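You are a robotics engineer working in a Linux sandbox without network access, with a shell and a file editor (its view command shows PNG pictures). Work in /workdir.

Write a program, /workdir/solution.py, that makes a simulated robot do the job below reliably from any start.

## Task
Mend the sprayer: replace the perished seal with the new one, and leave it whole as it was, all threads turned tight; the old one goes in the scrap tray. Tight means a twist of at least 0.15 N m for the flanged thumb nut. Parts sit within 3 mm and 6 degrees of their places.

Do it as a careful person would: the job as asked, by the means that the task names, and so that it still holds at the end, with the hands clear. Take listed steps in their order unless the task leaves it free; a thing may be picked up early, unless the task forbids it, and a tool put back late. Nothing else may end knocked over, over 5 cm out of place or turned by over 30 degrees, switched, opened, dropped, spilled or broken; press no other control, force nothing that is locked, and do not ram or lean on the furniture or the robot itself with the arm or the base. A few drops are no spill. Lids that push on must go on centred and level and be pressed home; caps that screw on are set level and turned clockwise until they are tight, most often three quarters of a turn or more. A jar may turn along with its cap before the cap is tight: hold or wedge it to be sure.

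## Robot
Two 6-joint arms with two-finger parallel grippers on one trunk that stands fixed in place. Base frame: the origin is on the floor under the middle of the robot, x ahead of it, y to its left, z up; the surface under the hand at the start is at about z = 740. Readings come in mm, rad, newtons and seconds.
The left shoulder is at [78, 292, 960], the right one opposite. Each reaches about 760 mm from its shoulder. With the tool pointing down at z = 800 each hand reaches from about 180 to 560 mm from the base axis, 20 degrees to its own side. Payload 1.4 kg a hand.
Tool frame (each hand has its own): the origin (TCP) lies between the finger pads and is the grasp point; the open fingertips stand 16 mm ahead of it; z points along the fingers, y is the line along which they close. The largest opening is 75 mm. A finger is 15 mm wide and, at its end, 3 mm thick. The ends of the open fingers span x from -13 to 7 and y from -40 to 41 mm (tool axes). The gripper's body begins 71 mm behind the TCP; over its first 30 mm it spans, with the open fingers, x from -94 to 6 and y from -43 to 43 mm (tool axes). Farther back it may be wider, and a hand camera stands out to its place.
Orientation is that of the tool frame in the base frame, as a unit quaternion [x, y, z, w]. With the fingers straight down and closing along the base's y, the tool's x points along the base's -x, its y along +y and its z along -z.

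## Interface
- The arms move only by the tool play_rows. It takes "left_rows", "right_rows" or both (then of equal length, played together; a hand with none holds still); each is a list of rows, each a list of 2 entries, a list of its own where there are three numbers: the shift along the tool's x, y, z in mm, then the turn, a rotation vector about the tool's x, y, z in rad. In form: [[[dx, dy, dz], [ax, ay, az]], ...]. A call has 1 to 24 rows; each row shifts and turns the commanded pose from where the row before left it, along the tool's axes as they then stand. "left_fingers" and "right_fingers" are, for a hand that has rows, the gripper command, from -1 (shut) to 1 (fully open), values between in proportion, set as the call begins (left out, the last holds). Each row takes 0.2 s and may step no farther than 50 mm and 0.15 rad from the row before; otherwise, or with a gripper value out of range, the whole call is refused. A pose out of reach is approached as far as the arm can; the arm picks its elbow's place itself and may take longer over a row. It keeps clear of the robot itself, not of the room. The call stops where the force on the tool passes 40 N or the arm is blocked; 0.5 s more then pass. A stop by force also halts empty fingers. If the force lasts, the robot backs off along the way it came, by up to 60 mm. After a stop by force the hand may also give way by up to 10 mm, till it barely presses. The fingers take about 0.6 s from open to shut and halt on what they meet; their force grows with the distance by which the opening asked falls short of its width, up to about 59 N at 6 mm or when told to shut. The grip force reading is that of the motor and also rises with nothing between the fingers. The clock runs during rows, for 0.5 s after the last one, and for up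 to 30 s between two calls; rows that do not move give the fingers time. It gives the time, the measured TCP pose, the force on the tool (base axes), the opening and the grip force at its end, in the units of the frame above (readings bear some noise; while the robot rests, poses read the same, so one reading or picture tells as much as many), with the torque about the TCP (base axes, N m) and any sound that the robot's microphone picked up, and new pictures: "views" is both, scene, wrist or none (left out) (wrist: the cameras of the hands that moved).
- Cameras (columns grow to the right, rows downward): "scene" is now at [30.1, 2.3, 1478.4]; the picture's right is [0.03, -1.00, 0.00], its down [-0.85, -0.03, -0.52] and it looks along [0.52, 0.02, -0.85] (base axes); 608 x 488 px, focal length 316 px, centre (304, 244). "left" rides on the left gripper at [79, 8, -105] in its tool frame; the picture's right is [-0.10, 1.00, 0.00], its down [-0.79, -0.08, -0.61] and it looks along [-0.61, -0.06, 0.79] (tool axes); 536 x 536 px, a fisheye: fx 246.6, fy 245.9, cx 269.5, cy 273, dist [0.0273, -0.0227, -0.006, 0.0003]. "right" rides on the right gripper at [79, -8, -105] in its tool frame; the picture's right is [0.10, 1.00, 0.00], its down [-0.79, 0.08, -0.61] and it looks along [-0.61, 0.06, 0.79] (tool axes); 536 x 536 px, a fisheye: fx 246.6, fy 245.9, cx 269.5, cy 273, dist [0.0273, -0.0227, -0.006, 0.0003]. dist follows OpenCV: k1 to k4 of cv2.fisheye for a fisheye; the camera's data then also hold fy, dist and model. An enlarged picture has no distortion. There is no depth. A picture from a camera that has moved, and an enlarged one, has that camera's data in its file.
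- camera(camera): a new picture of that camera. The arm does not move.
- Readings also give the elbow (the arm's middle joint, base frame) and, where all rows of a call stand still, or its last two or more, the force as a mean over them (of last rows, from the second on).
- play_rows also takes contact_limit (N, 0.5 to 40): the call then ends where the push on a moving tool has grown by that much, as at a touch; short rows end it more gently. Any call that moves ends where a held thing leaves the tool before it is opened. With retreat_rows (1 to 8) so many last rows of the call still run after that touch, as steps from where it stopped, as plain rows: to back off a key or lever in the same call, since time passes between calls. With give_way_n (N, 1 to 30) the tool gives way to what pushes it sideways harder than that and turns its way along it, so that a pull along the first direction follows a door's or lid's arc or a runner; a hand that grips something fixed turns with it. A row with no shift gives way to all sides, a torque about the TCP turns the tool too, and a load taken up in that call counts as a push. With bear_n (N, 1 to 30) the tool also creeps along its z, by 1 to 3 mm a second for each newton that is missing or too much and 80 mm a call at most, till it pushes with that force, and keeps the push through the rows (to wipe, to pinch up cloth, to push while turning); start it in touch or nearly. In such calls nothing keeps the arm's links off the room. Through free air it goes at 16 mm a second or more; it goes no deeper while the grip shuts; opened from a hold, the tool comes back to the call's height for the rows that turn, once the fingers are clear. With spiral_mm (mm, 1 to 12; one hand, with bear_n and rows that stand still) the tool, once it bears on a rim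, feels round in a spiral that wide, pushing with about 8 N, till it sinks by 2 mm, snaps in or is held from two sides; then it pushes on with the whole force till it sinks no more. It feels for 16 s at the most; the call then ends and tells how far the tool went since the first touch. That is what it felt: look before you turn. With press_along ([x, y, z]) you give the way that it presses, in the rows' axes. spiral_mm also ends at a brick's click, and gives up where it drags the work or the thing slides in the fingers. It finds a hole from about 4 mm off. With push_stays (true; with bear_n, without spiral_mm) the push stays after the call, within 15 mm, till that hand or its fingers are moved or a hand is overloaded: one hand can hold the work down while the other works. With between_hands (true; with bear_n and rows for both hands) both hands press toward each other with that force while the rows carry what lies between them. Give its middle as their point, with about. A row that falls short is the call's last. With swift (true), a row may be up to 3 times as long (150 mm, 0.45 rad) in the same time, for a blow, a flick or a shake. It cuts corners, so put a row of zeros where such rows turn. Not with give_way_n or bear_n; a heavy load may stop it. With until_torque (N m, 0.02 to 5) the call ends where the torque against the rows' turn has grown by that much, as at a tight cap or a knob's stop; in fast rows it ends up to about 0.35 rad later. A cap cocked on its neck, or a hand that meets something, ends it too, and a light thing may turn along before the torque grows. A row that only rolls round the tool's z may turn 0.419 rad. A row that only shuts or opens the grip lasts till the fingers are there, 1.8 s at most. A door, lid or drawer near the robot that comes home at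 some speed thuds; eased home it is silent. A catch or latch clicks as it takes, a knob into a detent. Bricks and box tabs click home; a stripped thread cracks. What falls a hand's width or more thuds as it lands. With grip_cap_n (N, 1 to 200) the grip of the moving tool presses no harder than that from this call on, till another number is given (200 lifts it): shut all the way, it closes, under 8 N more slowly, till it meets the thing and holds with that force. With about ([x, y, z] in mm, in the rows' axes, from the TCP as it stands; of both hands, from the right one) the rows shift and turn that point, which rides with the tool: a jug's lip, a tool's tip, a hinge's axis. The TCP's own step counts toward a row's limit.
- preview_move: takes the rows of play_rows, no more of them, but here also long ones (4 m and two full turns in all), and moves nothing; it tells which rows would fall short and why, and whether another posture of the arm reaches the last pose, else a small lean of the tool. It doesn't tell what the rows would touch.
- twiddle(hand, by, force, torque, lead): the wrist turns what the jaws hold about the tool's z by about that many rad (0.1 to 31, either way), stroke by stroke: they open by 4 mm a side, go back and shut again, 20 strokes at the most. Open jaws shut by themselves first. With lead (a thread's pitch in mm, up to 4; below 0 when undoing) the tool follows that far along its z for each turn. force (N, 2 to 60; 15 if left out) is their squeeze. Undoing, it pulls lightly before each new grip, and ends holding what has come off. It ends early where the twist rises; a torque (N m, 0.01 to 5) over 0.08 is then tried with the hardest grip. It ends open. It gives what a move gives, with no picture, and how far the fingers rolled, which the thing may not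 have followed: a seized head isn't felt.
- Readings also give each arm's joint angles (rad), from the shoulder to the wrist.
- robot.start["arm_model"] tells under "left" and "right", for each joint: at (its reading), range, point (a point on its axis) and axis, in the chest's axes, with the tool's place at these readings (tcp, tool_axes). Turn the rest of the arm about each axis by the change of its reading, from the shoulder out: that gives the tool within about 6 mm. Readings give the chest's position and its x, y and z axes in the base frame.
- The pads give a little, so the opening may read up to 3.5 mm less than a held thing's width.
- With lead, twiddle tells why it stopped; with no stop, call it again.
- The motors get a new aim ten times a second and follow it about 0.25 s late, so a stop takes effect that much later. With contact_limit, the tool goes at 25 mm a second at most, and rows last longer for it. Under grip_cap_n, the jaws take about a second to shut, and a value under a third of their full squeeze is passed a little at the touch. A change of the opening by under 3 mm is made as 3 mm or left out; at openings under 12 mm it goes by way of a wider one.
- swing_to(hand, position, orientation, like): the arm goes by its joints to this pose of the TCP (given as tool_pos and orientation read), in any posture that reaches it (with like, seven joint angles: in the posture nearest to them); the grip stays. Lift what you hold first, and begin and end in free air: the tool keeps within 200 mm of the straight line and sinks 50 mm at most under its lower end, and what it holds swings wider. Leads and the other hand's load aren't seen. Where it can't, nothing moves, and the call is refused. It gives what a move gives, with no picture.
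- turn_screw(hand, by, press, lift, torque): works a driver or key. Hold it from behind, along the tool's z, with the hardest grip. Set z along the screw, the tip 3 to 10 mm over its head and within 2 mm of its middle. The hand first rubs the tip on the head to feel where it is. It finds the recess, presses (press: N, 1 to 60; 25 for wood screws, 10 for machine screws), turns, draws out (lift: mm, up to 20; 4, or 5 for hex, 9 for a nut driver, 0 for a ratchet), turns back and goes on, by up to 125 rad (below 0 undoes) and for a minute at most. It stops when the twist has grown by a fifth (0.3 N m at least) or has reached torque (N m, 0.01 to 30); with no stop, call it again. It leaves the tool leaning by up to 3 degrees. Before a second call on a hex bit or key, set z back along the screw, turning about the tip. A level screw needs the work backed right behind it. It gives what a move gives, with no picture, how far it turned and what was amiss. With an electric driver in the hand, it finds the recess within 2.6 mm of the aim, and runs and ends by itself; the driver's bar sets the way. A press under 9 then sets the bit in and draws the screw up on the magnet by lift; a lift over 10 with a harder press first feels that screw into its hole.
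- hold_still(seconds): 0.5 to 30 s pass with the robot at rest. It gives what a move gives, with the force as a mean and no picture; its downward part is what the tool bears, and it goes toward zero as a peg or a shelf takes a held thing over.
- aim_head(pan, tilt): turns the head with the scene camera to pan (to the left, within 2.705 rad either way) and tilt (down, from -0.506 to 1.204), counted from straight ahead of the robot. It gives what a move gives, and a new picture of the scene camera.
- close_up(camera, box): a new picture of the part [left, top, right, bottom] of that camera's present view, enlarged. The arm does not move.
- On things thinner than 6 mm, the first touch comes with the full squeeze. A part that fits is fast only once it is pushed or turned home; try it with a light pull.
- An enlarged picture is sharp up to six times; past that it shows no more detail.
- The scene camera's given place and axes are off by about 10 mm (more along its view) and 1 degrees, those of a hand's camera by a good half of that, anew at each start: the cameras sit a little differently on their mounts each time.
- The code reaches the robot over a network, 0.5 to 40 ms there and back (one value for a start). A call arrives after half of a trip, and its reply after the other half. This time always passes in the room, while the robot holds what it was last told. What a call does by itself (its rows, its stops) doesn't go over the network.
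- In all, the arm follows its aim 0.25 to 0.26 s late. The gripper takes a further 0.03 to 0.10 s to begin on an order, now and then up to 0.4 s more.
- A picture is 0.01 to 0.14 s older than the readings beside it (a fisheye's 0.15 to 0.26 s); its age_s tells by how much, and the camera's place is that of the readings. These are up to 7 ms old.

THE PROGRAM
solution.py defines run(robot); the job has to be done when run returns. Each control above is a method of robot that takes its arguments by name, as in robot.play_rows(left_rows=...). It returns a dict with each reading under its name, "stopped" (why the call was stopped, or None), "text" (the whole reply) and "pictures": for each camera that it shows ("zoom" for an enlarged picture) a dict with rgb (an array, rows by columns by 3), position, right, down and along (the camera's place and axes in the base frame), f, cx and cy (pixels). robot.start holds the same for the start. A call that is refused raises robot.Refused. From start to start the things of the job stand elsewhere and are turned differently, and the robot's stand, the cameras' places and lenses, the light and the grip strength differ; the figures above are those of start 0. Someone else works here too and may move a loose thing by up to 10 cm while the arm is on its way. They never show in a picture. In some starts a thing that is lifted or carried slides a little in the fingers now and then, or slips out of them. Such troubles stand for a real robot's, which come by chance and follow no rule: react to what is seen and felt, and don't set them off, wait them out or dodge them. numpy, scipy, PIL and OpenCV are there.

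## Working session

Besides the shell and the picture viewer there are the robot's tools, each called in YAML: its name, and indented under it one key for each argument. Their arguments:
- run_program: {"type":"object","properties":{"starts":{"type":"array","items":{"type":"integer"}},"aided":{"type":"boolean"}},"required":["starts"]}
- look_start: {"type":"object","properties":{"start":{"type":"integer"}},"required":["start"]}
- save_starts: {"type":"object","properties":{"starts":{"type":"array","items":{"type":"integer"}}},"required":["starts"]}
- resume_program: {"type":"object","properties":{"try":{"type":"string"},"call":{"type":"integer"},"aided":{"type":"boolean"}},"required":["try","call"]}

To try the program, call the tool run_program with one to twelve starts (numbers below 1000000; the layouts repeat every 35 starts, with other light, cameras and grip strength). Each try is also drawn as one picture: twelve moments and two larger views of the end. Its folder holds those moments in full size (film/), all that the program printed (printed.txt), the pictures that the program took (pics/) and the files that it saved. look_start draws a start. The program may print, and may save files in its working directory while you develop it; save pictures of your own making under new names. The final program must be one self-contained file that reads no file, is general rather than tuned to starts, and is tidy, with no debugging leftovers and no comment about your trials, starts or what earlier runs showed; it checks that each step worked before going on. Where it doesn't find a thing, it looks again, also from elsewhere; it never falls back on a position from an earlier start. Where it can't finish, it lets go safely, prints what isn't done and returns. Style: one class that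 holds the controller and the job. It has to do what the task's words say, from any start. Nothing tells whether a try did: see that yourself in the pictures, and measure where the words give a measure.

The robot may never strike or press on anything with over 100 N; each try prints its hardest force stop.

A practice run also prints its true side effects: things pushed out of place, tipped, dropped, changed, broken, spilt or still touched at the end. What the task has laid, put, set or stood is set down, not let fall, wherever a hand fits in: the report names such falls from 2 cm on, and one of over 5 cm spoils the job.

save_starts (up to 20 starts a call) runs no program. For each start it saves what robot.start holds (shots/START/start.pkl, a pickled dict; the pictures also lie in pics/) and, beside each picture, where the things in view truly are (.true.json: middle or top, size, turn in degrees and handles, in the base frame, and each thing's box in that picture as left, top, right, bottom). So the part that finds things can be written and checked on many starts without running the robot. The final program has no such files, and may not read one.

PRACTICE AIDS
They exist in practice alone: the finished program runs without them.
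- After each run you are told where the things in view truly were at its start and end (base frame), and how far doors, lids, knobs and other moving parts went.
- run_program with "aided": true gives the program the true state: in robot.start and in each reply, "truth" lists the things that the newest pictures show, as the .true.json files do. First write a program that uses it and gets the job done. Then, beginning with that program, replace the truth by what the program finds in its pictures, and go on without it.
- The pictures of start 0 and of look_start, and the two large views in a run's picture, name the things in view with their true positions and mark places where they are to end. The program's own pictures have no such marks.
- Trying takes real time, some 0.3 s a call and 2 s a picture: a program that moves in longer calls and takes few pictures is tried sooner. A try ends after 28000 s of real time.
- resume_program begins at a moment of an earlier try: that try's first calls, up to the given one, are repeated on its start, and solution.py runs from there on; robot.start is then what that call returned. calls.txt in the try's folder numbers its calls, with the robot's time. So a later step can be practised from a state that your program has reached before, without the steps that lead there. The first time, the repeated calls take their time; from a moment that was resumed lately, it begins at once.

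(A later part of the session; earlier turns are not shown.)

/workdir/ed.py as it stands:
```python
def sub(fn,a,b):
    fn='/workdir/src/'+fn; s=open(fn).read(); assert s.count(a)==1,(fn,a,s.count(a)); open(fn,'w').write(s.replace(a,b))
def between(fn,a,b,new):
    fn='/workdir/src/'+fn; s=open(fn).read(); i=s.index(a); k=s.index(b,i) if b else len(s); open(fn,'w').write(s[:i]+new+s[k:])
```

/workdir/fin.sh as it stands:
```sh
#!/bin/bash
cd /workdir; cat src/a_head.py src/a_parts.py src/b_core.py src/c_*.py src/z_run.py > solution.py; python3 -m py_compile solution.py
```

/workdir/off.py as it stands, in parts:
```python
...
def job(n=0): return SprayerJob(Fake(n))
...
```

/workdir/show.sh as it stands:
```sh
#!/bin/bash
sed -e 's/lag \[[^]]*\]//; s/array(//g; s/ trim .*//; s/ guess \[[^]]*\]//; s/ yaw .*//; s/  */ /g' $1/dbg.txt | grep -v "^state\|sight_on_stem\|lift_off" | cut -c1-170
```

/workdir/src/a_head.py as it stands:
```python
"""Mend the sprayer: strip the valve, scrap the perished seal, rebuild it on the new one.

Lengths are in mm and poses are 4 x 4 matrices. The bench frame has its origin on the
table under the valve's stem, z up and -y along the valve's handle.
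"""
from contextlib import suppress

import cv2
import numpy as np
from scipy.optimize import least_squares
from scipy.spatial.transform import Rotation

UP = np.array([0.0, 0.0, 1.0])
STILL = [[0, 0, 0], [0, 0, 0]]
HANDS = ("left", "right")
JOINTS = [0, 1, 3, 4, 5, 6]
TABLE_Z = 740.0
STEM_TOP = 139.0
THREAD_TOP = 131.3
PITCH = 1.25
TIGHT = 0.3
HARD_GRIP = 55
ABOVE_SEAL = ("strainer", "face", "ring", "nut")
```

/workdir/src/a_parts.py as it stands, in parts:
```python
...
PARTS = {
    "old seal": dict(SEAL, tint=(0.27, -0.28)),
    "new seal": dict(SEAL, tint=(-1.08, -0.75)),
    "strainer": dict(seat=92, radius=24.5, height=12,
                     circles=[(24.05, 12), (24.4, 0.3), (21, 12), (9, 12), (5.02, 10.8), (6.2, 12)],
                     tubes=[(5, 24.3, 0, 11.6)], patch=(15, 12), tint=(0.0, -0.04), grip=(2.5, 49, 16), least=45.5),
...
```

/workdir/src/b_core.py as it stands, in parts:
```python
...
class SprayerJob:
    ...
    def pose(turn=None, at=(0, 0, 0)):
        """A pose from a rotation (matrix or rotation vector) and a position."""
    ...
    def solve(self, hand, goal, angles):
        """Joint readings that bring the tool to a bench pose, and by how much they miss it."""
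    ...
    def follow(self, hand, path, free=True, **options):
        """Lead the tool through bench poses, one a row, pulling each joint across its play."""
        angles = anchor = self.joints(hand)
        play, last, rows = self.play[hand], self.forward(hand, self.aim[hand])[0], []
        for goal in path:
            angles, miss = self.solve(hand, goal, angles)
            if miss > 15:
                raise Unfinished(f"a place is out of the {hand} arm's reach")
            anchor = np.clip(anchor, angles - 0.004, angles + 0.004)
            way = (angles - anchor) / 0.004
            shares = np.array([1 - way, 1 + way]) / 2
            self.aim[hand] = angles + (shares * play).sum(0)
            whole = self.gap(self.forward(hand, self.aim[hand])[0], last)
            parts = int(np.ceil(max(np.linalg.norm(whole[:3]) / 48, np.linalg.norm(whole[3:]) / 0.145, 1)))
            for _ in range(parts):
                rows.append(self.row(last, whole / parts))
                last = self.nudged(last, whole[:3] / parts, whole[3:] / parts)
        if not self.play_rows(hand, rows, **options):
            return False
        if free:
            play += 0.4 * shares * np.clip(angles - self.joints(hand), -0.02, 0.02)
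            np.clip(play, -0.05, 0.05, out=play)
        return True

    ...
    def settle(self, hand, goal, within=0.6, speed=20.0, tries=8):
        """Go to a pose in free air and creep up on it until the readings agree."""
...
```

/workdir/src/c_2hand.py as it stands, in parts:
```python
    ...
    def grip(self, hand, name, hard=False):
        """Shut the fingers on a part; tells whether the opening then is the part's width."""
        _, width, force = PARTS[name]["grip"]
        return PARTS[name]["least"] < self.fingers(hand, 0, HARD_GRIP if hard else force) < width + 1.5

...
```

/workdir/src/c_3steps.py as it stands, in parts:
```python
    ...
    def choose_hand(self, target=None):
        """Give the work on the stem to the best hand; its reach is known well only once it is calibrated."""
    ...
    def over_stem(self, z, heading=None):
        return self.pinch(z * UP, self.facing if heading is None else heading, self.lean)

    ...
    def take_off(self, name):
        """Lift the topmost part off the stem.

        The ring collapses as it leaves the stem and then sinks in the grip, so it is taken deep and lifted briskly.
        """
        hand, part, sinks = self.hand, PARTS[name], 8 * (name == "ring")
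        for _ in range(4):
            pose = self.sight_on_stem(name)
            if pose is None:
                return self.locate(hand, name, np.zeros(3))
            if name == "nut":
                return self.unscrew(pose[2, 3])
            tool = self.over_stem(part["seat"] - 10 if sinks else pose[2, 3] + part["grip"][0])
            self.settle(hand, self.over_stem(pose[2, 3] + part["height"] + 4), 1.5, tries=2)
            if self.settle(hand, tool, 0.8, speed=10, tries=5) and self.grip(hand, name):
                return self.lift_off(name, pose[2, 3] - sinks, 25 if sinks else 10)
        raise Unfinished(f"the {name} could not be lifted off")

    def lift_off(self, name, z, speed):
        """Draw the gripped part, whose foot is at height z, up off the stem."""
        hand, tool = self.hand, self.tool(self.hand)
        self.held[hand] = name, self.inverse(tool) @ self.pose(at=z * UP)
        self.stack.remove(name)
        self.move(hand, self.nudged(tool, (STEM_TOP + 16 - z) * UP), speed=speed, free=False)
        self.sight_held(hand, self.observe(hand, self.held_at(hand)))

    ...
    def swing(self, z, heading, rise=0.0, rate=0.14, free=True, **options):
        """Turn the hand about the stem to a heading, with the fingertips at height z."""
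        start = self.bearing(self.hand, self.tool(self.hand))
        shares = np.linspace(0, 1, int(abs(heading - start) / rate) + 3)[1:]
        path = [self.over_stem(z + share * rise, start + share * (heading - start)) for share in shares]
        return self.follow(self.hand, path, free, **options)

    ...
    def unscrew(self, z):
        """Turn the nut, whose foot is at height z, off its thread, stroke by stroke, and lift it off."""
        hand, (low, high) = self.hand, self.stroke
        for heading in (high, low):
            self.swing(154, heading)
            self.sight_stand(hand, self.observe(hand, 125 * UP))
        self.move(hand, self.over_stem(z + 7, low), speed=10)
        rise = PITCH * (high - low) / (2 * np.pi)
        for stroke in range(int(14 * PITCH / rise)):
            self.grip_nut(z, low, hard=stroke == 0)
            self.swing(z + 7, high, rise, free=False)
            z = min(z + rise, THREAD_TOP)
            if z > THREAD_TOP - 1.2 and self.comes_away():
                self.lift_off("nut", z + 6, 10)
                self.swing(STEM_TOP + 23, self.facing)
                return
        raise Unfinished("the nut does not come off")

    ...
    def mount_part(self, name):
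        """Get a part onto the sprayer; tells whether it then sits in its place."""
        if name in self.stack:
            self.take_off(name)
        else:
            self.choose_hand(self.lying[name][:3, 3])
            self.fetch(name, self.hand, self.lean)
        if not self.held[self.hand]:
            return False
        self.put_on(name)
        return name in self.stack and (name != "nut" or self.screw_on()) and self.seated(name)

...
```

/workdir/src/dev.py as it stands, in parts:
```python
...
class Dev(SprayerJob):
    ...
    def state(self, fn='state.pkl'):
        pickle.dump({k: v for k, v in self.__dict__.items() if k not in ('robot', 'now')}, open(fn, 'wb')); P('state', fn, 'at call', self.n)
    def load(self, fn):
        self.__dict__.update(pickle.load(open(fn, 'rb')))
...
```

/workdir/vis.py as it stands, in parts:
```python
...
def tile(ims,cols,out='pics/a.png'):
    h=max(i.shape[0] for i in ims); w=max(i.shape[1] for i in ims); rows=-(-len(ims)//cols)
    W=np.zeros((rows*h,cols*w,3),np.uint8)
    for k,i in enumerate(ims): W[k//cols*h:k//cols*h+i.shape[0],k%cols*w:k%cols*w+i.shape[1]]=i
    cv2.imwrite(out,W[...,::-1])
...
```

```bash
cd /workdir && for s in 0 2 5 6 8 17 18 26 28 29; do echo "== $s"; ./show.sh runs/024_start$s | grep "LOCATE\|located\|STOPPED\|SHORT\|SOUND\|> False\|fit .* None\|tighten\|stand . False\|choose" | grep -v "comes_away\|find_stand" | cut -c1-150; done
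```

```text
== 0
choose left 0.18 [-2.05 1.15] -0.45 stem [458.82 102.19 740. ]
choose left 0.18 [-2.05 1.15] -0.45 stem [458.82 102.19 740. ]
choose left 0.18 [-2.04 1.16] -0.44 stem [458.82 102.19 740. ]
choose left 0.18 [-2.05 1.15] -0.45 stem [458.82 102.19 740. ]
choose left 0.18 [-2.05 1.15] -0.45 stem [458.82 102.19 740. ]
choose left 0.18 [-2.05 1.15] -0.45 stem [458.82 102.19 740. ]
choose left 0.18 [-2.05 1.15] -0.45 stem [458.82 102.19 740. ]
choose left 0.27 [-2.04 1.16] -0.44 stem [458.82 102.19 740. ]
choose left 0.18 [-2.04 1.16] -0.44 stem [458.82 102.19 740. ]
choose left 0.18 [-2.05 1.15] -0.45 stem [458.82 102.19 740. ]
choose left 0.18 [-2.05 1.15] -0.45 stem [458.82 102.19 740. ]
 STOPPED 496 play_rows stopped in row 7 (left hand): the held thing left the tool; the commanded pose is now the measured one
[589-602 t969.1] tighten . 0.04 -> False
 STOPPED 603 play_rows stopped in row 7 (left hand): the torque grew by the amount asked; the commanded pose is now the measured one
[609-612 t982.9] tighten . 0.04 -> True
== 2
choose left 0.45 [-1.6 0.6] -0.5 stem [522.12 76.9 740. ]
choose left 0.45 [-1.6 0.6] -0.5 stem [522.12 76.9 740. ]
 STOPPED 74 play_rows stopped in row 2 (left hand): the held thing left the tool; the commanded pose is now the measured one
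choose left 0.45 [-1.6 0.6] -0.5 stem [522.12 76.9 740. ]
choose left 0.45 [-1.6 0.6] -0.5 stem [522.12 76.9 740. ]
choose left 0.45 [-1.6 0.6] -0.5 stem [522.12 76.9 740. ]
choose left 0.45 [-1.6 0.6] -0.5 stem [522.12 76.9 740. ]
choose left 0.45 [-1.59 0.61] -0.49 stem [522.12 76.9 740. ]
choose left 0.45 [-1.59 0.61] -0.49 stem [522.12 76.9 740. ]
choose left 0.45 [-1.59 0.61] -0.49 stem [522.12 76.9 740. ]
choose left 0.45 [-1.59 0.61] -0.49 stem [522.12 76.9 740. ]
choose left 0.45 [-1.59 0.61] -0.49 stem [522.12 76.9 740. ]
 [539] fit nut q0.12 None true [-132.0, -72.0, 0.0] tilt 0
 STOPPED 687 play_rows stopped in row 17 (left hand): the torque grew by the amount asked; the commanded pose is now the measured one
[693-695 t1128.8] tighten . 0.04 -> True
== 5
choose right 0.27 [-1.02 2.18] 0.58 stem [466. -52.63 740. ]
choose right 0.27 [-1.02 2.18] 0.58 stem [466. -52.63 740. ]
choose right 0.27 [-1.01 2.19] 0.59 stem [466. -52.63 740. ]
choose right 0.27 [-1.01 2.19] 0.59 stem [466. -52.63 740. ]
choose right 0.27 [-1.02 2.18] 0.58 stem [466. -52.63 740. ]
choose right 0.27 [-1.02 2.18] 0.58 stem [466. -52.63 740. ]
choose left 0.45 [-1.59 0.21] -0.69 stem [466. -52.63 740. ]
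choose left 0.45 [-1.59 0.21] -0.69 stem [466. -52.63 740. ]
choose right 0.27 [-1.01 2.19] 0.59 stem [466. -52.63 740. ]
choose right 0.27 [-1.01 2.19] 0.59 stem [466. -52.63 740. ]
choose right 0.27 [-1.01 2.19] 0.59 stem [466. -52.63 740. ]
choose right 0.27 [-1.01 2.19] 0.59 stem [466. -52.63 740. ]
 STOPPED 547 play_rows stopped in row 3 (right hand): the torque grew by the amount asked; the commanded pose is now the measured one
[553-558 t900.6] tighten . 0.03 -> True
== 6
choose left 0.27 [-2.14 1.06] -0.54 stem [444.24 61.54 740. ]
choose left 0.27 [-2.14 1.06] -0.54 stem [444.24 61.54 740. ]
choose left 0.18 [-2.14 1.06] -0.54 stem [444.24 61.54 740. ]
choose left 0.27 [-2.14 1.06] -0.54 stem [444.24 61.54 740. ]
choose left 0.27 [-2.14 1.06] -0.54 stem [444.24 61.54 740. ]
choose right 0.45 [-0.14 1.66] 0.76 stem [444.24 61.54 740. ]
choose right 0.45 [-0.14 1.66] 0.76 stem [444.24 61.54 740. ]
choose left 0.18 [-2.14 1.06] -0.54 stem [444.24 61.54 740. ]
choose left 0.36 [-2.13 1.07] -0.53 stem [444.24 61.54 740. ]
 [291] fit strainer q0.44 None true [-170.0, -255.0, 0.0] tilt 0
choose left 0.18 [-2.14 1.06] -0.54 stem [444.24 61.54 740. ]
choose left 0.27 [-2.14 1.06] -0.54 stem [444.24 61.54 740. ]
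choose left 0.27 [-2.14 1.06] -0.54 stem [444.24 61.54 740. ]
 STOPPED 553 play_rows stopped in row 24 (left hand): the torque grew by the amount asked; the commanded pose is now the measured one
[559-561 t911.8] tighten 124.3 0.04 -> True
== 8
choose right 0.18 [-0.97 2.13] 0.63 stem [412.6 -15.24 740. ]
choose right 0.18 [-0.97 2.13] 0.63 stem [412.6 -15.24 740. ]
choose right 0.18 [-0.97 2.13] 0.63 stem [412.6 -15.24 740. ]
choose right 0.18 [-0.98 2.12] 0.62 stem [412.6 -15.24 740. ]
choose right 0.18 [-0.98 2.12] 0.62 stem [412.6 -15.24 740. ]
choose right 0.18 [-0.98 2.12] 0.62 stem [412.6 -15.24 740. ]
choose right 0.18 [-0.98 2.12] 0.62 stem [412.6 -15.24 740. ]
choose left 0.36 [-1.84 0.36] -0.74 stem [412.6 -15.24 740. ]
choose right 0.18 [-0.99 2.11] 0.61 stem [412.6 -15.24 740. ]
choose right 0.18 [-0.98 2.12] 0.62 stem [412.6 -15.24 740. ]
choose right 0.18 [-0.98 2.12] 0.62 stem [412.6 -15.24 740. ]
choose right 0.18 [-0.98 2.12] 0.62 stem [412.6 -15.24 740. ]
 STOPPED 534 play_rows stopped in row 18 (right hand): the torque grew by the amount asked; the commanded pose is now the measured one
[540-542 t893.1] tighten . 0.05 -> True
== 17
choose left 0.18 [-1.98 1.22] -0.38 stem [416.09 162.49 740. ]
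choose left 0.18 [-1.98 1.22] -0.38 stem [416.09 162.49 740. ]
choose left 0.18 [-1.98 1.22] -0.38 stem [416.09 162.49 740. ]
choose left 0.18 [-1.99 1.21] -0.39 stem [416.09 162.49 740. ]
choose left 0.18 [-1.98 1.22] -0.38 stem [416.09 162.49 740. ]
choose left 0.45 [-1.98 1.22] -0.38 stem [416.09 162.49 740. ]
choose left 0.18 [-1.98 1.22] -0.38 stem [416.09 162.49 740. ]
choose left 0.18 [-1.98 1.22] -0.38 stem [416.09 162.49 740. ]
choose left 0.18 [-1.98 1.22] -0.38 stem [416.09 162.49 740. ]
choose left 0.18 [-1.98 1.22] -0.38 stem [416.09 162.49 740. ]
choose left 0.18 [-1.98 1.22] -0.38 stem [416.09 162.49 740. ]
 STOPPED 530 play_rows stopped in row 7 (left hand): the torque grew by the amount asked; the commanded pose is now the measured one
[536-538 t817.0] tighten . 0.06 -> True
== 18
choose left 0.18 [-2.17 0.93] -0.67 stem [362.36 56.33 740. ]
choose left 0.18 [-2.17 0.93] -0.67 stem [362.36 56.33 740. ]
choose left 0.18 [-2.17 0.93] -0.67 stem [362.36 56.33 740. ]
choose left 0.18 [-2.17 0.93] -0.67 stem [362.36 56.33 740. ]
choose left 0.18 [-2.17 0.93] -0.67 stem [362.36 56.33 740. ]
choose right 0.18 [-0.72 2.18] 0.88 stem [362.36 56.33 740. ]
choose right 0.18 [-0.72 2.18] 0.88 stem [362.36 56.33 740. ]
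choose left 0.18 [-2.16 0.94] -0.66 stem [362.36 56.33 740. ]
choose left 0.18 [-2.16 0.94] -0.66 stem [362.36 56.33 740. ]
choose left 0.18 [-2.16 0.94] -0.66 stem [362.36 56.33 740. ]
choose left 0.18 [-2.16 0.94] -0.66 stem [362.36 56.33 740. ]
choose left 0.18 [-2.16 0.94] -0.66 stem [362.36 56.33 740. ]
 STOPPED 491 play_rows stopped in row 11 (left hand): the torque grew by the amount asked; the commanded pose is now the measured one
[494-497 t822.7] tighten . 0.05 -> True
== 26
choose left 0.18 [-2.09 1.11] -0.49 stem [401.96 76.87 740. ]
choose left 0.18 [-2.09 1.11] -0.49 stem [401.96 76.87 740. ]
choose left 0.18 [-2.09 1.11] -0.49 stem [401.96 76.87 740. ]
choose left 0.18 [-2.09 1.11] -0.49 stem [401.96 76.87 740. ]
choose left 0.18 [-2.09 1.11] -0.49 stem [401.96 76.87 740. ]
 STOPPED 193 play_rows stopped in row 7 (left hand): the held thing left the tool; the commanded pose is now the measured one
[195 t347.9] LOCATE strainer l [-108.94 3.73 170.94] F [0.1, -0.3, -0.3] T [-0.01, 0.02, -0.01] w 66.1 0.0
 located False [-134.73 -24.26 3.53] true [-135.0, -25.0, 0.0] tilt 0
choose left 0.36 [-2.09 1.11] -0.49 stem [401.96 76.87 740. ]
choose left 0.18 [-2.09 1.11] -0.49 stem [401.96 76.87 740. ]
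choose left 0.18 [-2.09 1.11] -0.49 stem [401.96 76.87 740. ]
choose left 0.18 [-2.09 1.11] -0.49 stem [401.96 76.87 740. ]
choose left 0.18 [-2.09 1.11] -0.49 stem [401.96 76.87 740. ]
choose left 0.18 [-2.09 1.11] -0.49 stem [401.96 76.87 740. ]
 STOPPED 478 play_rows stopped in row 5 (left hand): the torque grew by the amount asked; the commanded pose is now the measured one
[484-487 t805.5] tighten . 0.03 -> True
== 28
choose left 0.18 [-2.08 1.12] -0.48 stem [435.41 107.16 740. ]
choose left 0.18 [-2.08 1.12] -0.48 stem [435.41 107.16 740. ]
choose left 0.18 [-2.09 1.11] -0.49 stem [435.41 107.16 740. ]
choose left 0.18 [-2.09 1.11] -0.49 stem [435.41 107.16 740. ]
choose left 0.18 [-2.09 1.11] -0.49 stem [435.41 107.16 740. ]
choose left 0.18 [-2.09 1.11] -0.49 stem [435.41 107.16 740. ]
[238-240 t398.3] find_fingers right -> False
choose left 0.18 [-2.09 1.11] -0.49 stem [435.41 107.16 740. ]
choose left 0.18 [-2.08 1.12] -0.48 stem [435.41 107.16 740. ]
choose left 0.18 [-2.08 1.12] -0.48 stem [435.41 107.16 740. ]
choose left 0.18 [-2.09 1.11] -0.49 stem [435.41 107.16 740. ]
choose left 0.18 [-2.08 1.12] -0.48 stem [435.41 107.16 740. ]
 STOPPED 575 play_rows stopped in row 3 (left hand): the torque grew by the amount asked; the commanded pose is now the measured one
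[581-587 t909.7] tighten . 0.04 -> True
== 29
choose left 0.45 [-1.37 0.43] -0.47 stem [519.82 57.62 740. ]
choose left 0.45 [-1.37 0.43] -0.47 stem [519.82 57.62 740. ]
choose left 0.45 [-1.47 0.43] -0.47 stem [519.82 57.62 740. ]
choose left 0.45 [-1.37 0.43] -0.47 stem [519.82 57.62 740. ]
choose left 0.45 [-1.37 0.43] -0.47 stem [519.82 57.62 740. ]
choose left 0.45 [-1.37 0.43] -0.47 stem [519.82 57.62 740. ]
choose left 0.45 [-1.37 0.43] -0.47 stem [519.82 57.62 740. ]
choose left 0.45 [-1.36 0.44] -0.46 stem [519.82 57.62 740. ]
choose left 0.45 [-1.36 0.44] -0.46 stem [519.82 57.62 740. ]
choose left 0.45 [-1.37 0.43] -0.47 stem [519.82 57.62 740. ]
choose left 0.45 [-1.36 0.44] -0.46 stem [519.82 57.62 740. ]
 STOPPED 632 play_rows stopped in row 6 (left hand): the torque grew by the amount asked; the commanded pose is now the measured one
[638-641 t990.6] tighten . 0.04 -> True
```

```bash
cd /workdir && grep -n "swing\|fingers" runs/024_start13/dbg.txt | tail -12 | cut -c1-200; cat > t4.py <<'E'
from off import *
j=job(13); d=pickle.load(open('runs/024_start13/state.pkl','rb')); j.__dict__.update(d)
h='left'; print(j.arm[h]['range'], j.stroke, j.lean)
for hd in (-1.81,-0.41,0.79,0.89,0.99):
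  for z in (131,140,150,155,162,170):
    a,m=j.solve(h,j.over_stem(z,hd),j.arm[h]['at']); print(hd,z,a,'%.1f'%m)
E
python3 t4.py
```

```text
40:[88 t175.9] fingers 0 34 l [  0.41   2.31 157.24] lag [ -8.  13.  -4. -12.  -3.  -6.] F [2.3, -2.3, 2.6] T [0.04, 0.11, -0.02] w 26.8 33.3
41:[89 t180.6] swing z136.3 to 0.99 at 0.98 True l [ -0.91  -2.23 157.58] lag [-3. 21. -1. -4. -3.  9.] F [0.7, 0.9, 0.4] T [-0.13, 0.03, -0.06] w 26.8 32.2
42:[95 t190.7] fingers 0 34 l [ -0.24   1.7  154.03] lag [ -6.   3. -22.  13.  -1.  -4.] F [1.7, -1.1, -1.3] T [0.07, 0.25, 0.02] w 26.7 33.9
43:[96 t195.8] swing z136.8 to 0.99 at 0.98 True l [ -1.38  -2.53 153.96] lag [-3. 16. -3. -3.  2.  9.] F [-4.0, 2.8, 0.3] T [-0.05, -0.01, -0.06] w 26.6 32.8
45:[103 t208.1] fingers 0 34 l [  0.18   2.75 153.64] lag [ -6.  16. -21.   2.   1.  -2.] F [-2.0, 0.1, -0.4] T [0.01, 0.02, 0.07] w 27.0 31.8
46:[104 t213.0] swing z137.4 to 0.99 at 0.99 True l [ -1.07  -2.08 153.98] lag [ -2.   6.  12. -17.   1.   2.] F [-4.2, 2.7, -0.3] T [-0.14, -0.17, -0.03] w 27.0 31.3
48:[111 t225.3] fingers 0 34 l [  0.38   3.14 155.37] lag [-7. 17. -6. -7. -2. -6.] F [-2.1, 1.7, -0.2] T [0.01, -0.16, -0.03] w 27.0 33.4
49:[112 t230.0] swing z137.9 to 0.99 at 0.99 True l [ -1.24  -1.98 156.07] lag [ -3.  31. -29.  14.  -0.   5.] F [-0.5, 0.9, -0.8] T [0.0, 0.04, -0.05] w 27.0 33.4
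51:[117 t240.6] fingers 0 34 l [  0.5    2.74 156.22] lag [-8. 17. -2. -8. -4. -8.] F [-1.9, 0.6, 0.3] T [-0.06, -0.13, 0.01] w 26.6 29.9
52:[118 t245.4] swing z138.3 to 0.99 at 0.98 True l [ -1.04  -1.48 156.71] lag [ -4.  26. -18.   7.  -5.  12.] F [0.0, -0.1, 0.7] T [0.3, 0.26, -0.04] w 26.6 30.0
54:[123 t256.0] fingers 0 34 l [  0.47   3.46 155.14] lag [-7. 18. -6. -7. -4. -3.] F [-2.5, 1.2, 1.4] T [0.04, -0.01, -0.01] w 27.0 33.6
55:[124 t260.9] swing z138.3 to 0.99 at 0.99 True l [ -0.98  -2.38 156.05] lag [ -2.  12.   7. -11.   3.   3.] F [2.6, -1.5, 4.3] T [0.01, 0.04, -0.02] w 27.0 34.1
[[-2.58  3.02]
 [-1.54  2.06]
 [ 0.03  3.05]
 [-1.54  1.54]
 [ 0.03  3.11]
 [-2.06  2.06]] (np.float64(-1.8076398881969302), np.float64(0.9923601118030705)) 0.27
-1.81 131 [ 0.4   0.94  0.8   1.34  1.33 -1.42] 0.0
-1.81 140 [ 0.4   0.95  0.75  1.38  1.33 -1.42] 0.0
-1.81 150 [ 0.4   0.96  0.69  1.43  1.33 -1.42] 0.0
-1.81 155 [ 0.4   0.97  0.66  1.45  1.33 -1.42] 0.0
-1.81 162 [ 0.4   0.98  0.61  1.49  1.33 -1.42] 0.0
-1.81 170 [ 0.4   1.    0.53  1.5   1.33 -1.42] 15.5
-0.41 131 [ 0.41  0.82  1.02  1.    1.6  -0.01] 0.0
-0.41 140 [ 0.41  0.82  0.99  1.04  1.6  -0.01] 0.0
-0.41 150 [ 0.41  0.82  0.95  1.08  1.6  -0.01] 0.0
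-0.41 155 [ 0.41  0.82  0.93  1.1   1.6  -0.01] 0.0
-0.41 162 [ 0.41  0.83  0.9   1.13  1.6  -0.01] 0.0
-0.41 170 [ 0.41  0.83  0.86  1.17  1.6  -0.01] 0.0
0.79 131 [0.42 0.91 0.86 1.26 1.85 1.18] 0.0
0.79 140 [0.42 0.91 0.82 1.29 1.85 1.18] 0.0
0.79 150 [0.42 0.92 0.76 1.34 1.85 1.18] 0.0
0.79 155 [0.42 0.93 0.74 1.36 1.85 1.18] 0.0
0.79 162 [0.42 0.93 0.69 1.4  1.85 1.18] 0.0
0.79 170 [0.42 0.95 0.63 1.44 1.85 1.18] 0.0
0.89 131 [0.42 0.93 0.83 1.3  1.86 1.29] 0.0
0.89 140 [0.42 0.93 0.79 1.33 1.86 1.29] 0.0
0.89 150 [0.42 0.94 0.73 1.38 1.86 1.29] 0.0
0.89 155 [0.42 0.94 0.7  1.41 1.86 1.29] 0.0
0.89 162 [0.42 0.96 0.65 1.44 1.86 1.29] 0.0
0.89 170 [0.42 0.97 0.59 1.49 1.86 1.29] 0.0
0.99 131 [0.42 0.94 0.8  1.34 1.87 1.39] 0.0
0.99 140 [0.42 0.95 0.75 1.38 1.87 1.39] 0.0
0.99 150 [0.42 0.96 0.69 1.43 1.87 1.39] 0.0
0.99 155 [0.42 0.97 0.66 1.45 1.87 1.39] 0.0
0.99 162 [0.42 0.98 0.61 1.49 1.87 1.39] 0.0
0.99 170 [0.42 1.   0.53 1.5  1.87 1.39] 15.4
```

```bash
cd /workdir && for s in 0 2 5 6 8 17 18 26 28 29; do echo "== $s"; ./show.sh runs/024_start$s | grep -B5 "tighten.*True" | cut -c1-120; done; ./show.sh runs/024_start26 | grep -B8 -A10 LOCATE
```

```text
== 0
[603 t971.2] swing z127.5 to -2.05 at -0.51 False l [ -2.86 -0.81 147.49] F [1.8, 0.5, 1.3] T [-0.05, 0.22, -0.06] w 26.
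[609 t980.0] fingers 0 55 l [ -0.56 0.84 149.3 ] F [2.1, -0.1, -0.5] T [-0.07, 0.14, -0.06] w 26.2 58.7
 twist 0.23 at 1.12 w 26.0
 twist 0.38 at 1.07 w 26.0
 twist 0.59 at 1.02 w 26.2
[609-612 t982.9] tighten . 0.04 -> True
== 2
 STOPPED 687 play_rows stopped in row 17 (left hand): the torque grew by the amount asked; the commanded pose is now the
[687 t1116.9] swing z128.9 to -1.59 at -1.46 False l [ -4.18 4.29 147. ] F [1.6, -0.3, 3.9] T [0.07, -0.19, -0.06] w 26.
[693 t1127.0] fingers 0 55 l [ -6.05 -1.35 148.12] F [0.1, -1.5, 3.6] T [0.01, 0.0, -0.01] w 26.2 49.9
 twist 0.37 at 0.58 w 26.2
 twist 0.53 at 0.53 w 26.6
[693-695 t1128.8] tighten . 0.04 -> True
== 5
 twist 0.17 at 2.13 w 26.9
 twist 0.2 at 2.06 w 26.6
 twist 0.15 at 1.98 w 26.2
 twist 0.27 at 1.93 w 26.1
 twist 0.46 at 1.88 w 26.1
[553-558 t900.6] tighten . 0.03 -> True
== 6
 STOPPED 553 play_rows stopped in row 24 (left hand): the torque grew by the amount asked; the commanded pose is now the
[553 t899.7] swing z129.3 to -2.14 at -2.01 False l [ -1.72 1.55 146.15] F [0.5, 0.8, 1.9] T [-0.14, -0.22, -0.03] w 26.
[559 t910.0] fingers 0 55 l [ -2.38 -0.89 146.93] F [-0.8, 0.1, 0.0] T [-0.05, -0.09, 0.06] w 26.5 58.5
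 twist 0.29 at 1.03 w 26.5
 twist 0.61 at 0.99 w 26.5
[559-561 t911.8] tighten 124.3 0.04 -> True
== 8
 STOPPED 534 play_rows stopped in row 18 (right hand): the torque grew by the amount asked; the commanded pose is now th
[534 t882.0] swing z128.9 to -0.98 at -0.05 False r [ -4.05 0.54 147.33] F [-1.4, 0.5, 0.1] T [-0.12, -0.06, -0.01] w 26
[540 t891.2] fingers 0 55 r [ -0.12 -0.54 148.2 ] F [0.5, 1.9, 0.1] T [-0.22, 0.05, -0.05] w 26.5 52.8
 twist 0.38 at 2.09 w 26.2
 twist 0.52 at 2.04 w 26.2
[540-542 t893.1] tighten . 0.05 -> True
== 17
 STOPPED 530 play_rows stopped in row 7 (left hand): the torque grew by the amount asked; the commanded pose is now the 
[530 t808.0] swing z128.7 to -1.98 at 0.64 False l [ -2.46 -2.95 148.23] F [1.4, -0.6, 0.8] T [0.09, 0.21, -0.16] w 26.9
[536 t815.1] fingers 0 55 l [ 0.65 0.17 148.29] F [1.6, -0.1, 0.1] T [0.06, 0.47, -0.02] w 26.5 49.9
 twist 0.27 at 1.19 w 26.4
 twist 0.45 at 1.14 w 26.4
[536-538 t817.0] tighten . 0.06 -> True
== 18
[491 t814.8] swing z128.9 to -2.16 at -0.23 False l [ -0.18 -3.07 147.31] F [0.7, 0.9, 2.6] T [-0.03, 0.07, -0.01] w 26.
[494 t820.0] fingers 0 55 l [ -1.31 -1.07 147.85] F [-1.6, 1.0, -0.2] T [-0.06, -0.17, -0.08] w 26.5 52.6
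 twist 0.2 at 0.89 w 26.5
 twist 0.36 at 0.83 w 26.2
 twist 0.52 at 0.78 w 26.2
[494-497 t822.7] tighten . 0.05 -> True
== 26
[478 t796.1] swing z128.7 to -2.09 at 0.53 False l [ -0.7 -1.72 146.51] F [0.6, 0.6, 2.3] T [-0.02, 0.14, 0.02] w 26.6 3
[484 t802.7] fingers 0 55 l [ -0.33 -1.25 146.26] F [-0.2, 0.8, -0.4] T [0.07, -0.09, 0.02] w 26.4 56.7
 twist 0.21 at 1.06 w 26.4
 twist 0.3 at 1.00 w 26.4
 twist 0.47 at 0.94 w 26.4
[484-487 t805.5] tighten . 0.03 -> True
== 28
 twist 0.04 at 0.99 w 26.9
 twist 0.16 at 0.93 w 26.7
 twist 0.25 at 0.86 w 26.5
 twist 0.27 at 0.81 w 26.2
 twist 0.42 at 0.75 w 26.2
[581-587 t909.7] tighten . 0.04 -> True
== 29
[632 t980.6] swing z128.8 to -1.36 at -0.13 False l [ -2.75 1.05 146.85] F [-0.6, 1.4, -0.5] T [-0.15, -0.04, -0.1] w 26
[638 t987.8] fingers 0 55 l [ -4.3 -1.5 149.26] F [-0.2, 0.8, -0.6] T [-0.11, -0.07, -0.04] w 26.5 51.2
 twist 0.22 at 0.40 w 26.5
 twist 0.4 at 0.35 w 26.5
 twist 0.38 at 0.27 w 26.3
[638-641 t990.6] tighten . 0.04 -> True
 [177] fit face q0.89 ([-120.27, -259.15, 6.08]), [-0.26, 0.46])) true [-120.0, -256.0, 0.0] tilt 0
[153-177 t317.2] remove face -> True
choose left 0.18 [-2.09 1.11] -0.49 stem [401.96 76.87 740. ]
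 [182] fit strainer q0.85 ([ 0.3 , -0.27, 91.55]), [ 0.61, -0.32])) true [0.0, 0.0, 92.0] tilt 0
 [182] stand l True n1 q0.79 [-0.64 0.5 0.73 -0.01 -0.06 0.01]
[185 t332.4] fingers 0 16 l [ -2.24 1.4 109.31] F [-0.4, 0.7, 0.6] T [0.0, -0.01, 0.0] w 48.1 14.0
 [188] fit strainer q0.94 ([ 0.04, 0.7 , 154.82]), [ 0.49, -0.48])) true [0.0, 1.0, 154.0] tilt 0
 STOPPED 193 play_rows stopped in row 7 (left hand): the held thing left the tool; the commanded pose is now the measured one
[195 t347.9] LOCATE strainer l [-108.94 3.73 170.94] F [0.1, -0.3, -0.3] T [-0.01, 0.02, -0.01] w 66.1 0.0
 true [-135.0, -25.0, 0.0] tilt 0
[197-197 t347.9] spot . strainer [-112.39, 1.73, 4.0] . -> [-134.7, -24.3, 3.5]
 located False [-134.73 -24.26 3.53] true [-135.0, -25.0, 0.0] tilt 0
[197-197 t347.9] remove strainer -> True
choose left 0.36 [-2.09 1.11] -0.49 stem [401.96 76.87 740. ]
 [202] fit old seal q0.85 ([-0.15, 0.29, 82.7 ]), [ 0.07, -0. ])) true [0.0, 0.0, 82.0] tilt 0
 [202] stand l True n1 q0.85 [ 0.31 -0.3 -0.64 0.02 0.06 -0.03]
[209 t364.9] fingers 0 14 l [ -0.24 0.39 103.32] F [-1.0, -0.3, -0.5] T [-0.05, 0.0, 0.03] w 43.0 13.2
 [212] fit old seal q0.94 ([ 0.9 , -1.02, 154.37]), [-0.23, 0.05])) true [0.0, 0.0, 154.0] tilt 0
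[215-215 t373.4] spot . tray [-0.69, -217.13, 0.0] . -> [-2.2, -221.3, 0.0]
```

```bash
cd /workdir && for s in 17 2; do echo "== $s"; ./show.sh runs/024_start$s | grep -v "fingers 0 34\|swing\|twist" | awk '/remove strainer/{f=1} f{print} /remove old/{f=0}' | cut -c1-160; done
```

```text
== 17
[196-223 t355.5] remove strainer -> True
choose left 0.45 [-1.98 1.22] -0.38 stem [416.09 162.49 740. ]
 [228] fit old seal q0.88 ([ 0.67, -0.17, 81.23]), [-0.27, 0.29])) true [0.0, 0.0, 82.0] tilt 0
 [228] stand l True n1 q0.87 [-0.5 -0.22 1.01 0.06 0.06 -0.01]
[231 t368.9] fingers 0 14 l [-5.89 2.62 99.25] F [-1.3, 0.1, 1.7] T [0.06, -0.05, -0.02] w 48.3 12.7
 [235] fit old seal q0.88 ([ 0.25, -0.75, 83.62]), [-0.2 , 0.23])) true [0.0, 0.0, 82.0] tilt 0
 [235] stand l True n1 q0.86 [ 0.11 0.25 -1.6 0.03 0.01 0.01]
[238 t377.3] fingers 0 14 l [-5.04 2.52 99.54] F [-1.1, 1.1, 0.0] T [0.04, 0.01, 0.01] w 43.2 8.3
 [241] fit old seal q0.82 ([ 0.01, 0.05, 152.4 ]), [-0.2 , 0.05])) true [-1.0, 1.0, 153.0] tilt 0
[245-245 t386.9] spot . tray [13.73, -284.68, 0.0] . -> [9.8, -291.1, 0.0]
[246-251 t394.4] lower left . . -> 2.8
[245-253 t397.1] set_down left [9.8, -291.14, 4.0] -0.86 -> True
 [255] fit old seal q0.97 ([ 8.05, -296.17, 9.62]), [-0.16, 1.15])) true [13.0, -292.0, 4.0] tilt 0
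[241-255 t397.1] scrap -> None
[223-255 t397.1] remove old seal -> True
== 2
[222-251 t422.1] remove strainer -> True
choose left 0.45 [-1.6 0.6] -0.5 stem [522.12 76.9 740. ]
 [255] fit old seal q0.88 ([-1.27, -2.21, 82.84]), [-0.27, 0.12])) true [0.0, 0.0, 82.0] tilt 0
 [255] stand l True n1 q0.81 [ 2.08 1.96 -1.14 0.13 0.03 0.07]
[262 t437.0] fingers 0 14 l [-4.44 2.9 99.96] F [0.7, 0.5, 0.3] T [-0.02, 0.02, 0.02] w 48.3 14.4
 [266] fit old seal q0.87 ([ 0.91, 0.16, 82.6 ]), [-0.19, -0. ])) true [0.0, 0.0, 82.0] tilt 0
 [266] stand l True n1 q0.78 [-0.26 -0.19 -0.84 -0. 0.02 -0.03]
[271 t446.7] fingers 0 14 l [ -3.05 1.35 103.33] F [0.4, 0.5, 0.3] T [0.02, 0.03, 0.02] w 43.3 9.2
 [274] fit old seal q0.85 ([ 0.29, -0.17, 155.74]), [-0.68, 0.16])) true [-1.0, 0.0, 156.0] tilt 0
[281-286 t466.4] lower left . . -> -2.2
[280-288 t469.2] set_down left [-120.0, 0.0, 0.0] -0.18 -> True
 [290] fit old seal q0.97 ([-119.55, 0.11, -0.68]), [0.03, 0.06])) true [-120.0, -3.0, 0.0] tilt 0
[294-296 t480.2] find_fingers right -> True
 [298] stand r True n13 q0.90 [ 8.25 12.27 6.91 -2.01 -0.04 1.31]
 [301] stand r True n1 q0.84 [-0.85 1.16 -3.05 -0.11 0.15 0.22]
 [304] stand r True n1 q0.84 [-1.21 -1.74 -0.9 -0.02 -0.14 -0.02]
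[292-304 t488.6] calibrate right -> None
 [308] fit old seal q0.91 ([-123.29, 0.42, 2.41]), [0.34, 0.35])) true [-120.0, -3.0, 0.0] tilt 0
[315 t501.4] fingers 0 14 r [-125.11 -2.8 22.71] F [0.4, 0.3, 1.0] T [-0.01, 0.01, 0.02] w 43.3 8.7
 [318] fit old seal q0.89 ([-125.06, 0.1 , 19.68]), [0.51, 0.23])) true [-123.0, -4.0, 16.0] tilt 0
[290-318 t502.9] take_lying right old seal 0.25 -> True
[290-318 t502.9] fetch old seal right 0.25 -> None
[322-322 t509.6] spot . tray [17.97, -297.14, 0.0] . -> [17.8, -294.6, 0.0]
[323-327 t515.8] lower right . . -> -0.6
[322-329 t518.7] set_down right [17.82, -294.57, 4.0] 0.13 -> True
 [331] fit old seal q0.97 ([ 14.86, -296.36, 5.44]), [0.3 , 0.44])) true [14.0, -298.0, 4.0] tilt 0
[274-331 t518.7] scrap -> None
[251-331 t518.7] remove old seal -> True
```

```bash
cd /workdir && python3 - <<'E'
from ed import *
sub('c_3steps.py','''                self.lift_off("nut", z + 6, 10)
                self.swing(STEM_TOP + 23, self.facing)
                return
''','''                self.swing(z + 14, self.facing, free=False)
                return self.lift_off("nut", z + 7, 10)
''')
sub('c_3steps.py','''        hand, part, sinks = self.hand, PARTS[name], 8 * (name == "ring")
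''','''        hand, part, sinks = self.hand, PARTS[name], 8 * (name == "ring")
        height, width, _ = part["grip"]
''')
sub('c_3steps.py','''pose[2, 3] + part["grip"][0])
            self.settle(hand, self.over_stem(pose[2, 3] + part["height"] + 4), 1.5, tries=2)
            if self.settle(hand, tool, 0.8, speed=10, tries=5) and self.grip(hand, name):
                return self.lift_off(name, pose[2, 3] - sinks, 25 if sinks else 10)
''','''pose[2, 3] + height)
            self.settle(hand, self.over_stem(pose[2, 3] + part["height"] + 4), 1.5, tries=2)
            if self.settle(hand, tool, 0.8, speed=10, tries=5) and self.grip(hand, name):
                return self.lift_off(name, pose[2, 3] - sinks, 25 if sinks else 10)
            height += 1.5 * np.sign(self.now[hand + "_grip_width"] - width)
''')
sub('b_core.py','if miss > 15:','if miss > 30:')
sub('c_3steps.py','''        else:
            self.choose_hand(self.lying[name][:3, 3])
''','''        elif name in self.lying:
            self.choose_hand(self.lying[name][:3, 3])
''')
E
python3 - <<'E'
from vis import tile
from PIL import Image; import numpy as np
tile([np.array(Image.open(f'/workdir/runs/024_start16/pics/{n}.png').convert('RGB')) for n in ('004_scene','007_scene','010_scene','005_zoom','008_zoom','011_zoom')],3)
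E
```

```text
(no output)
```

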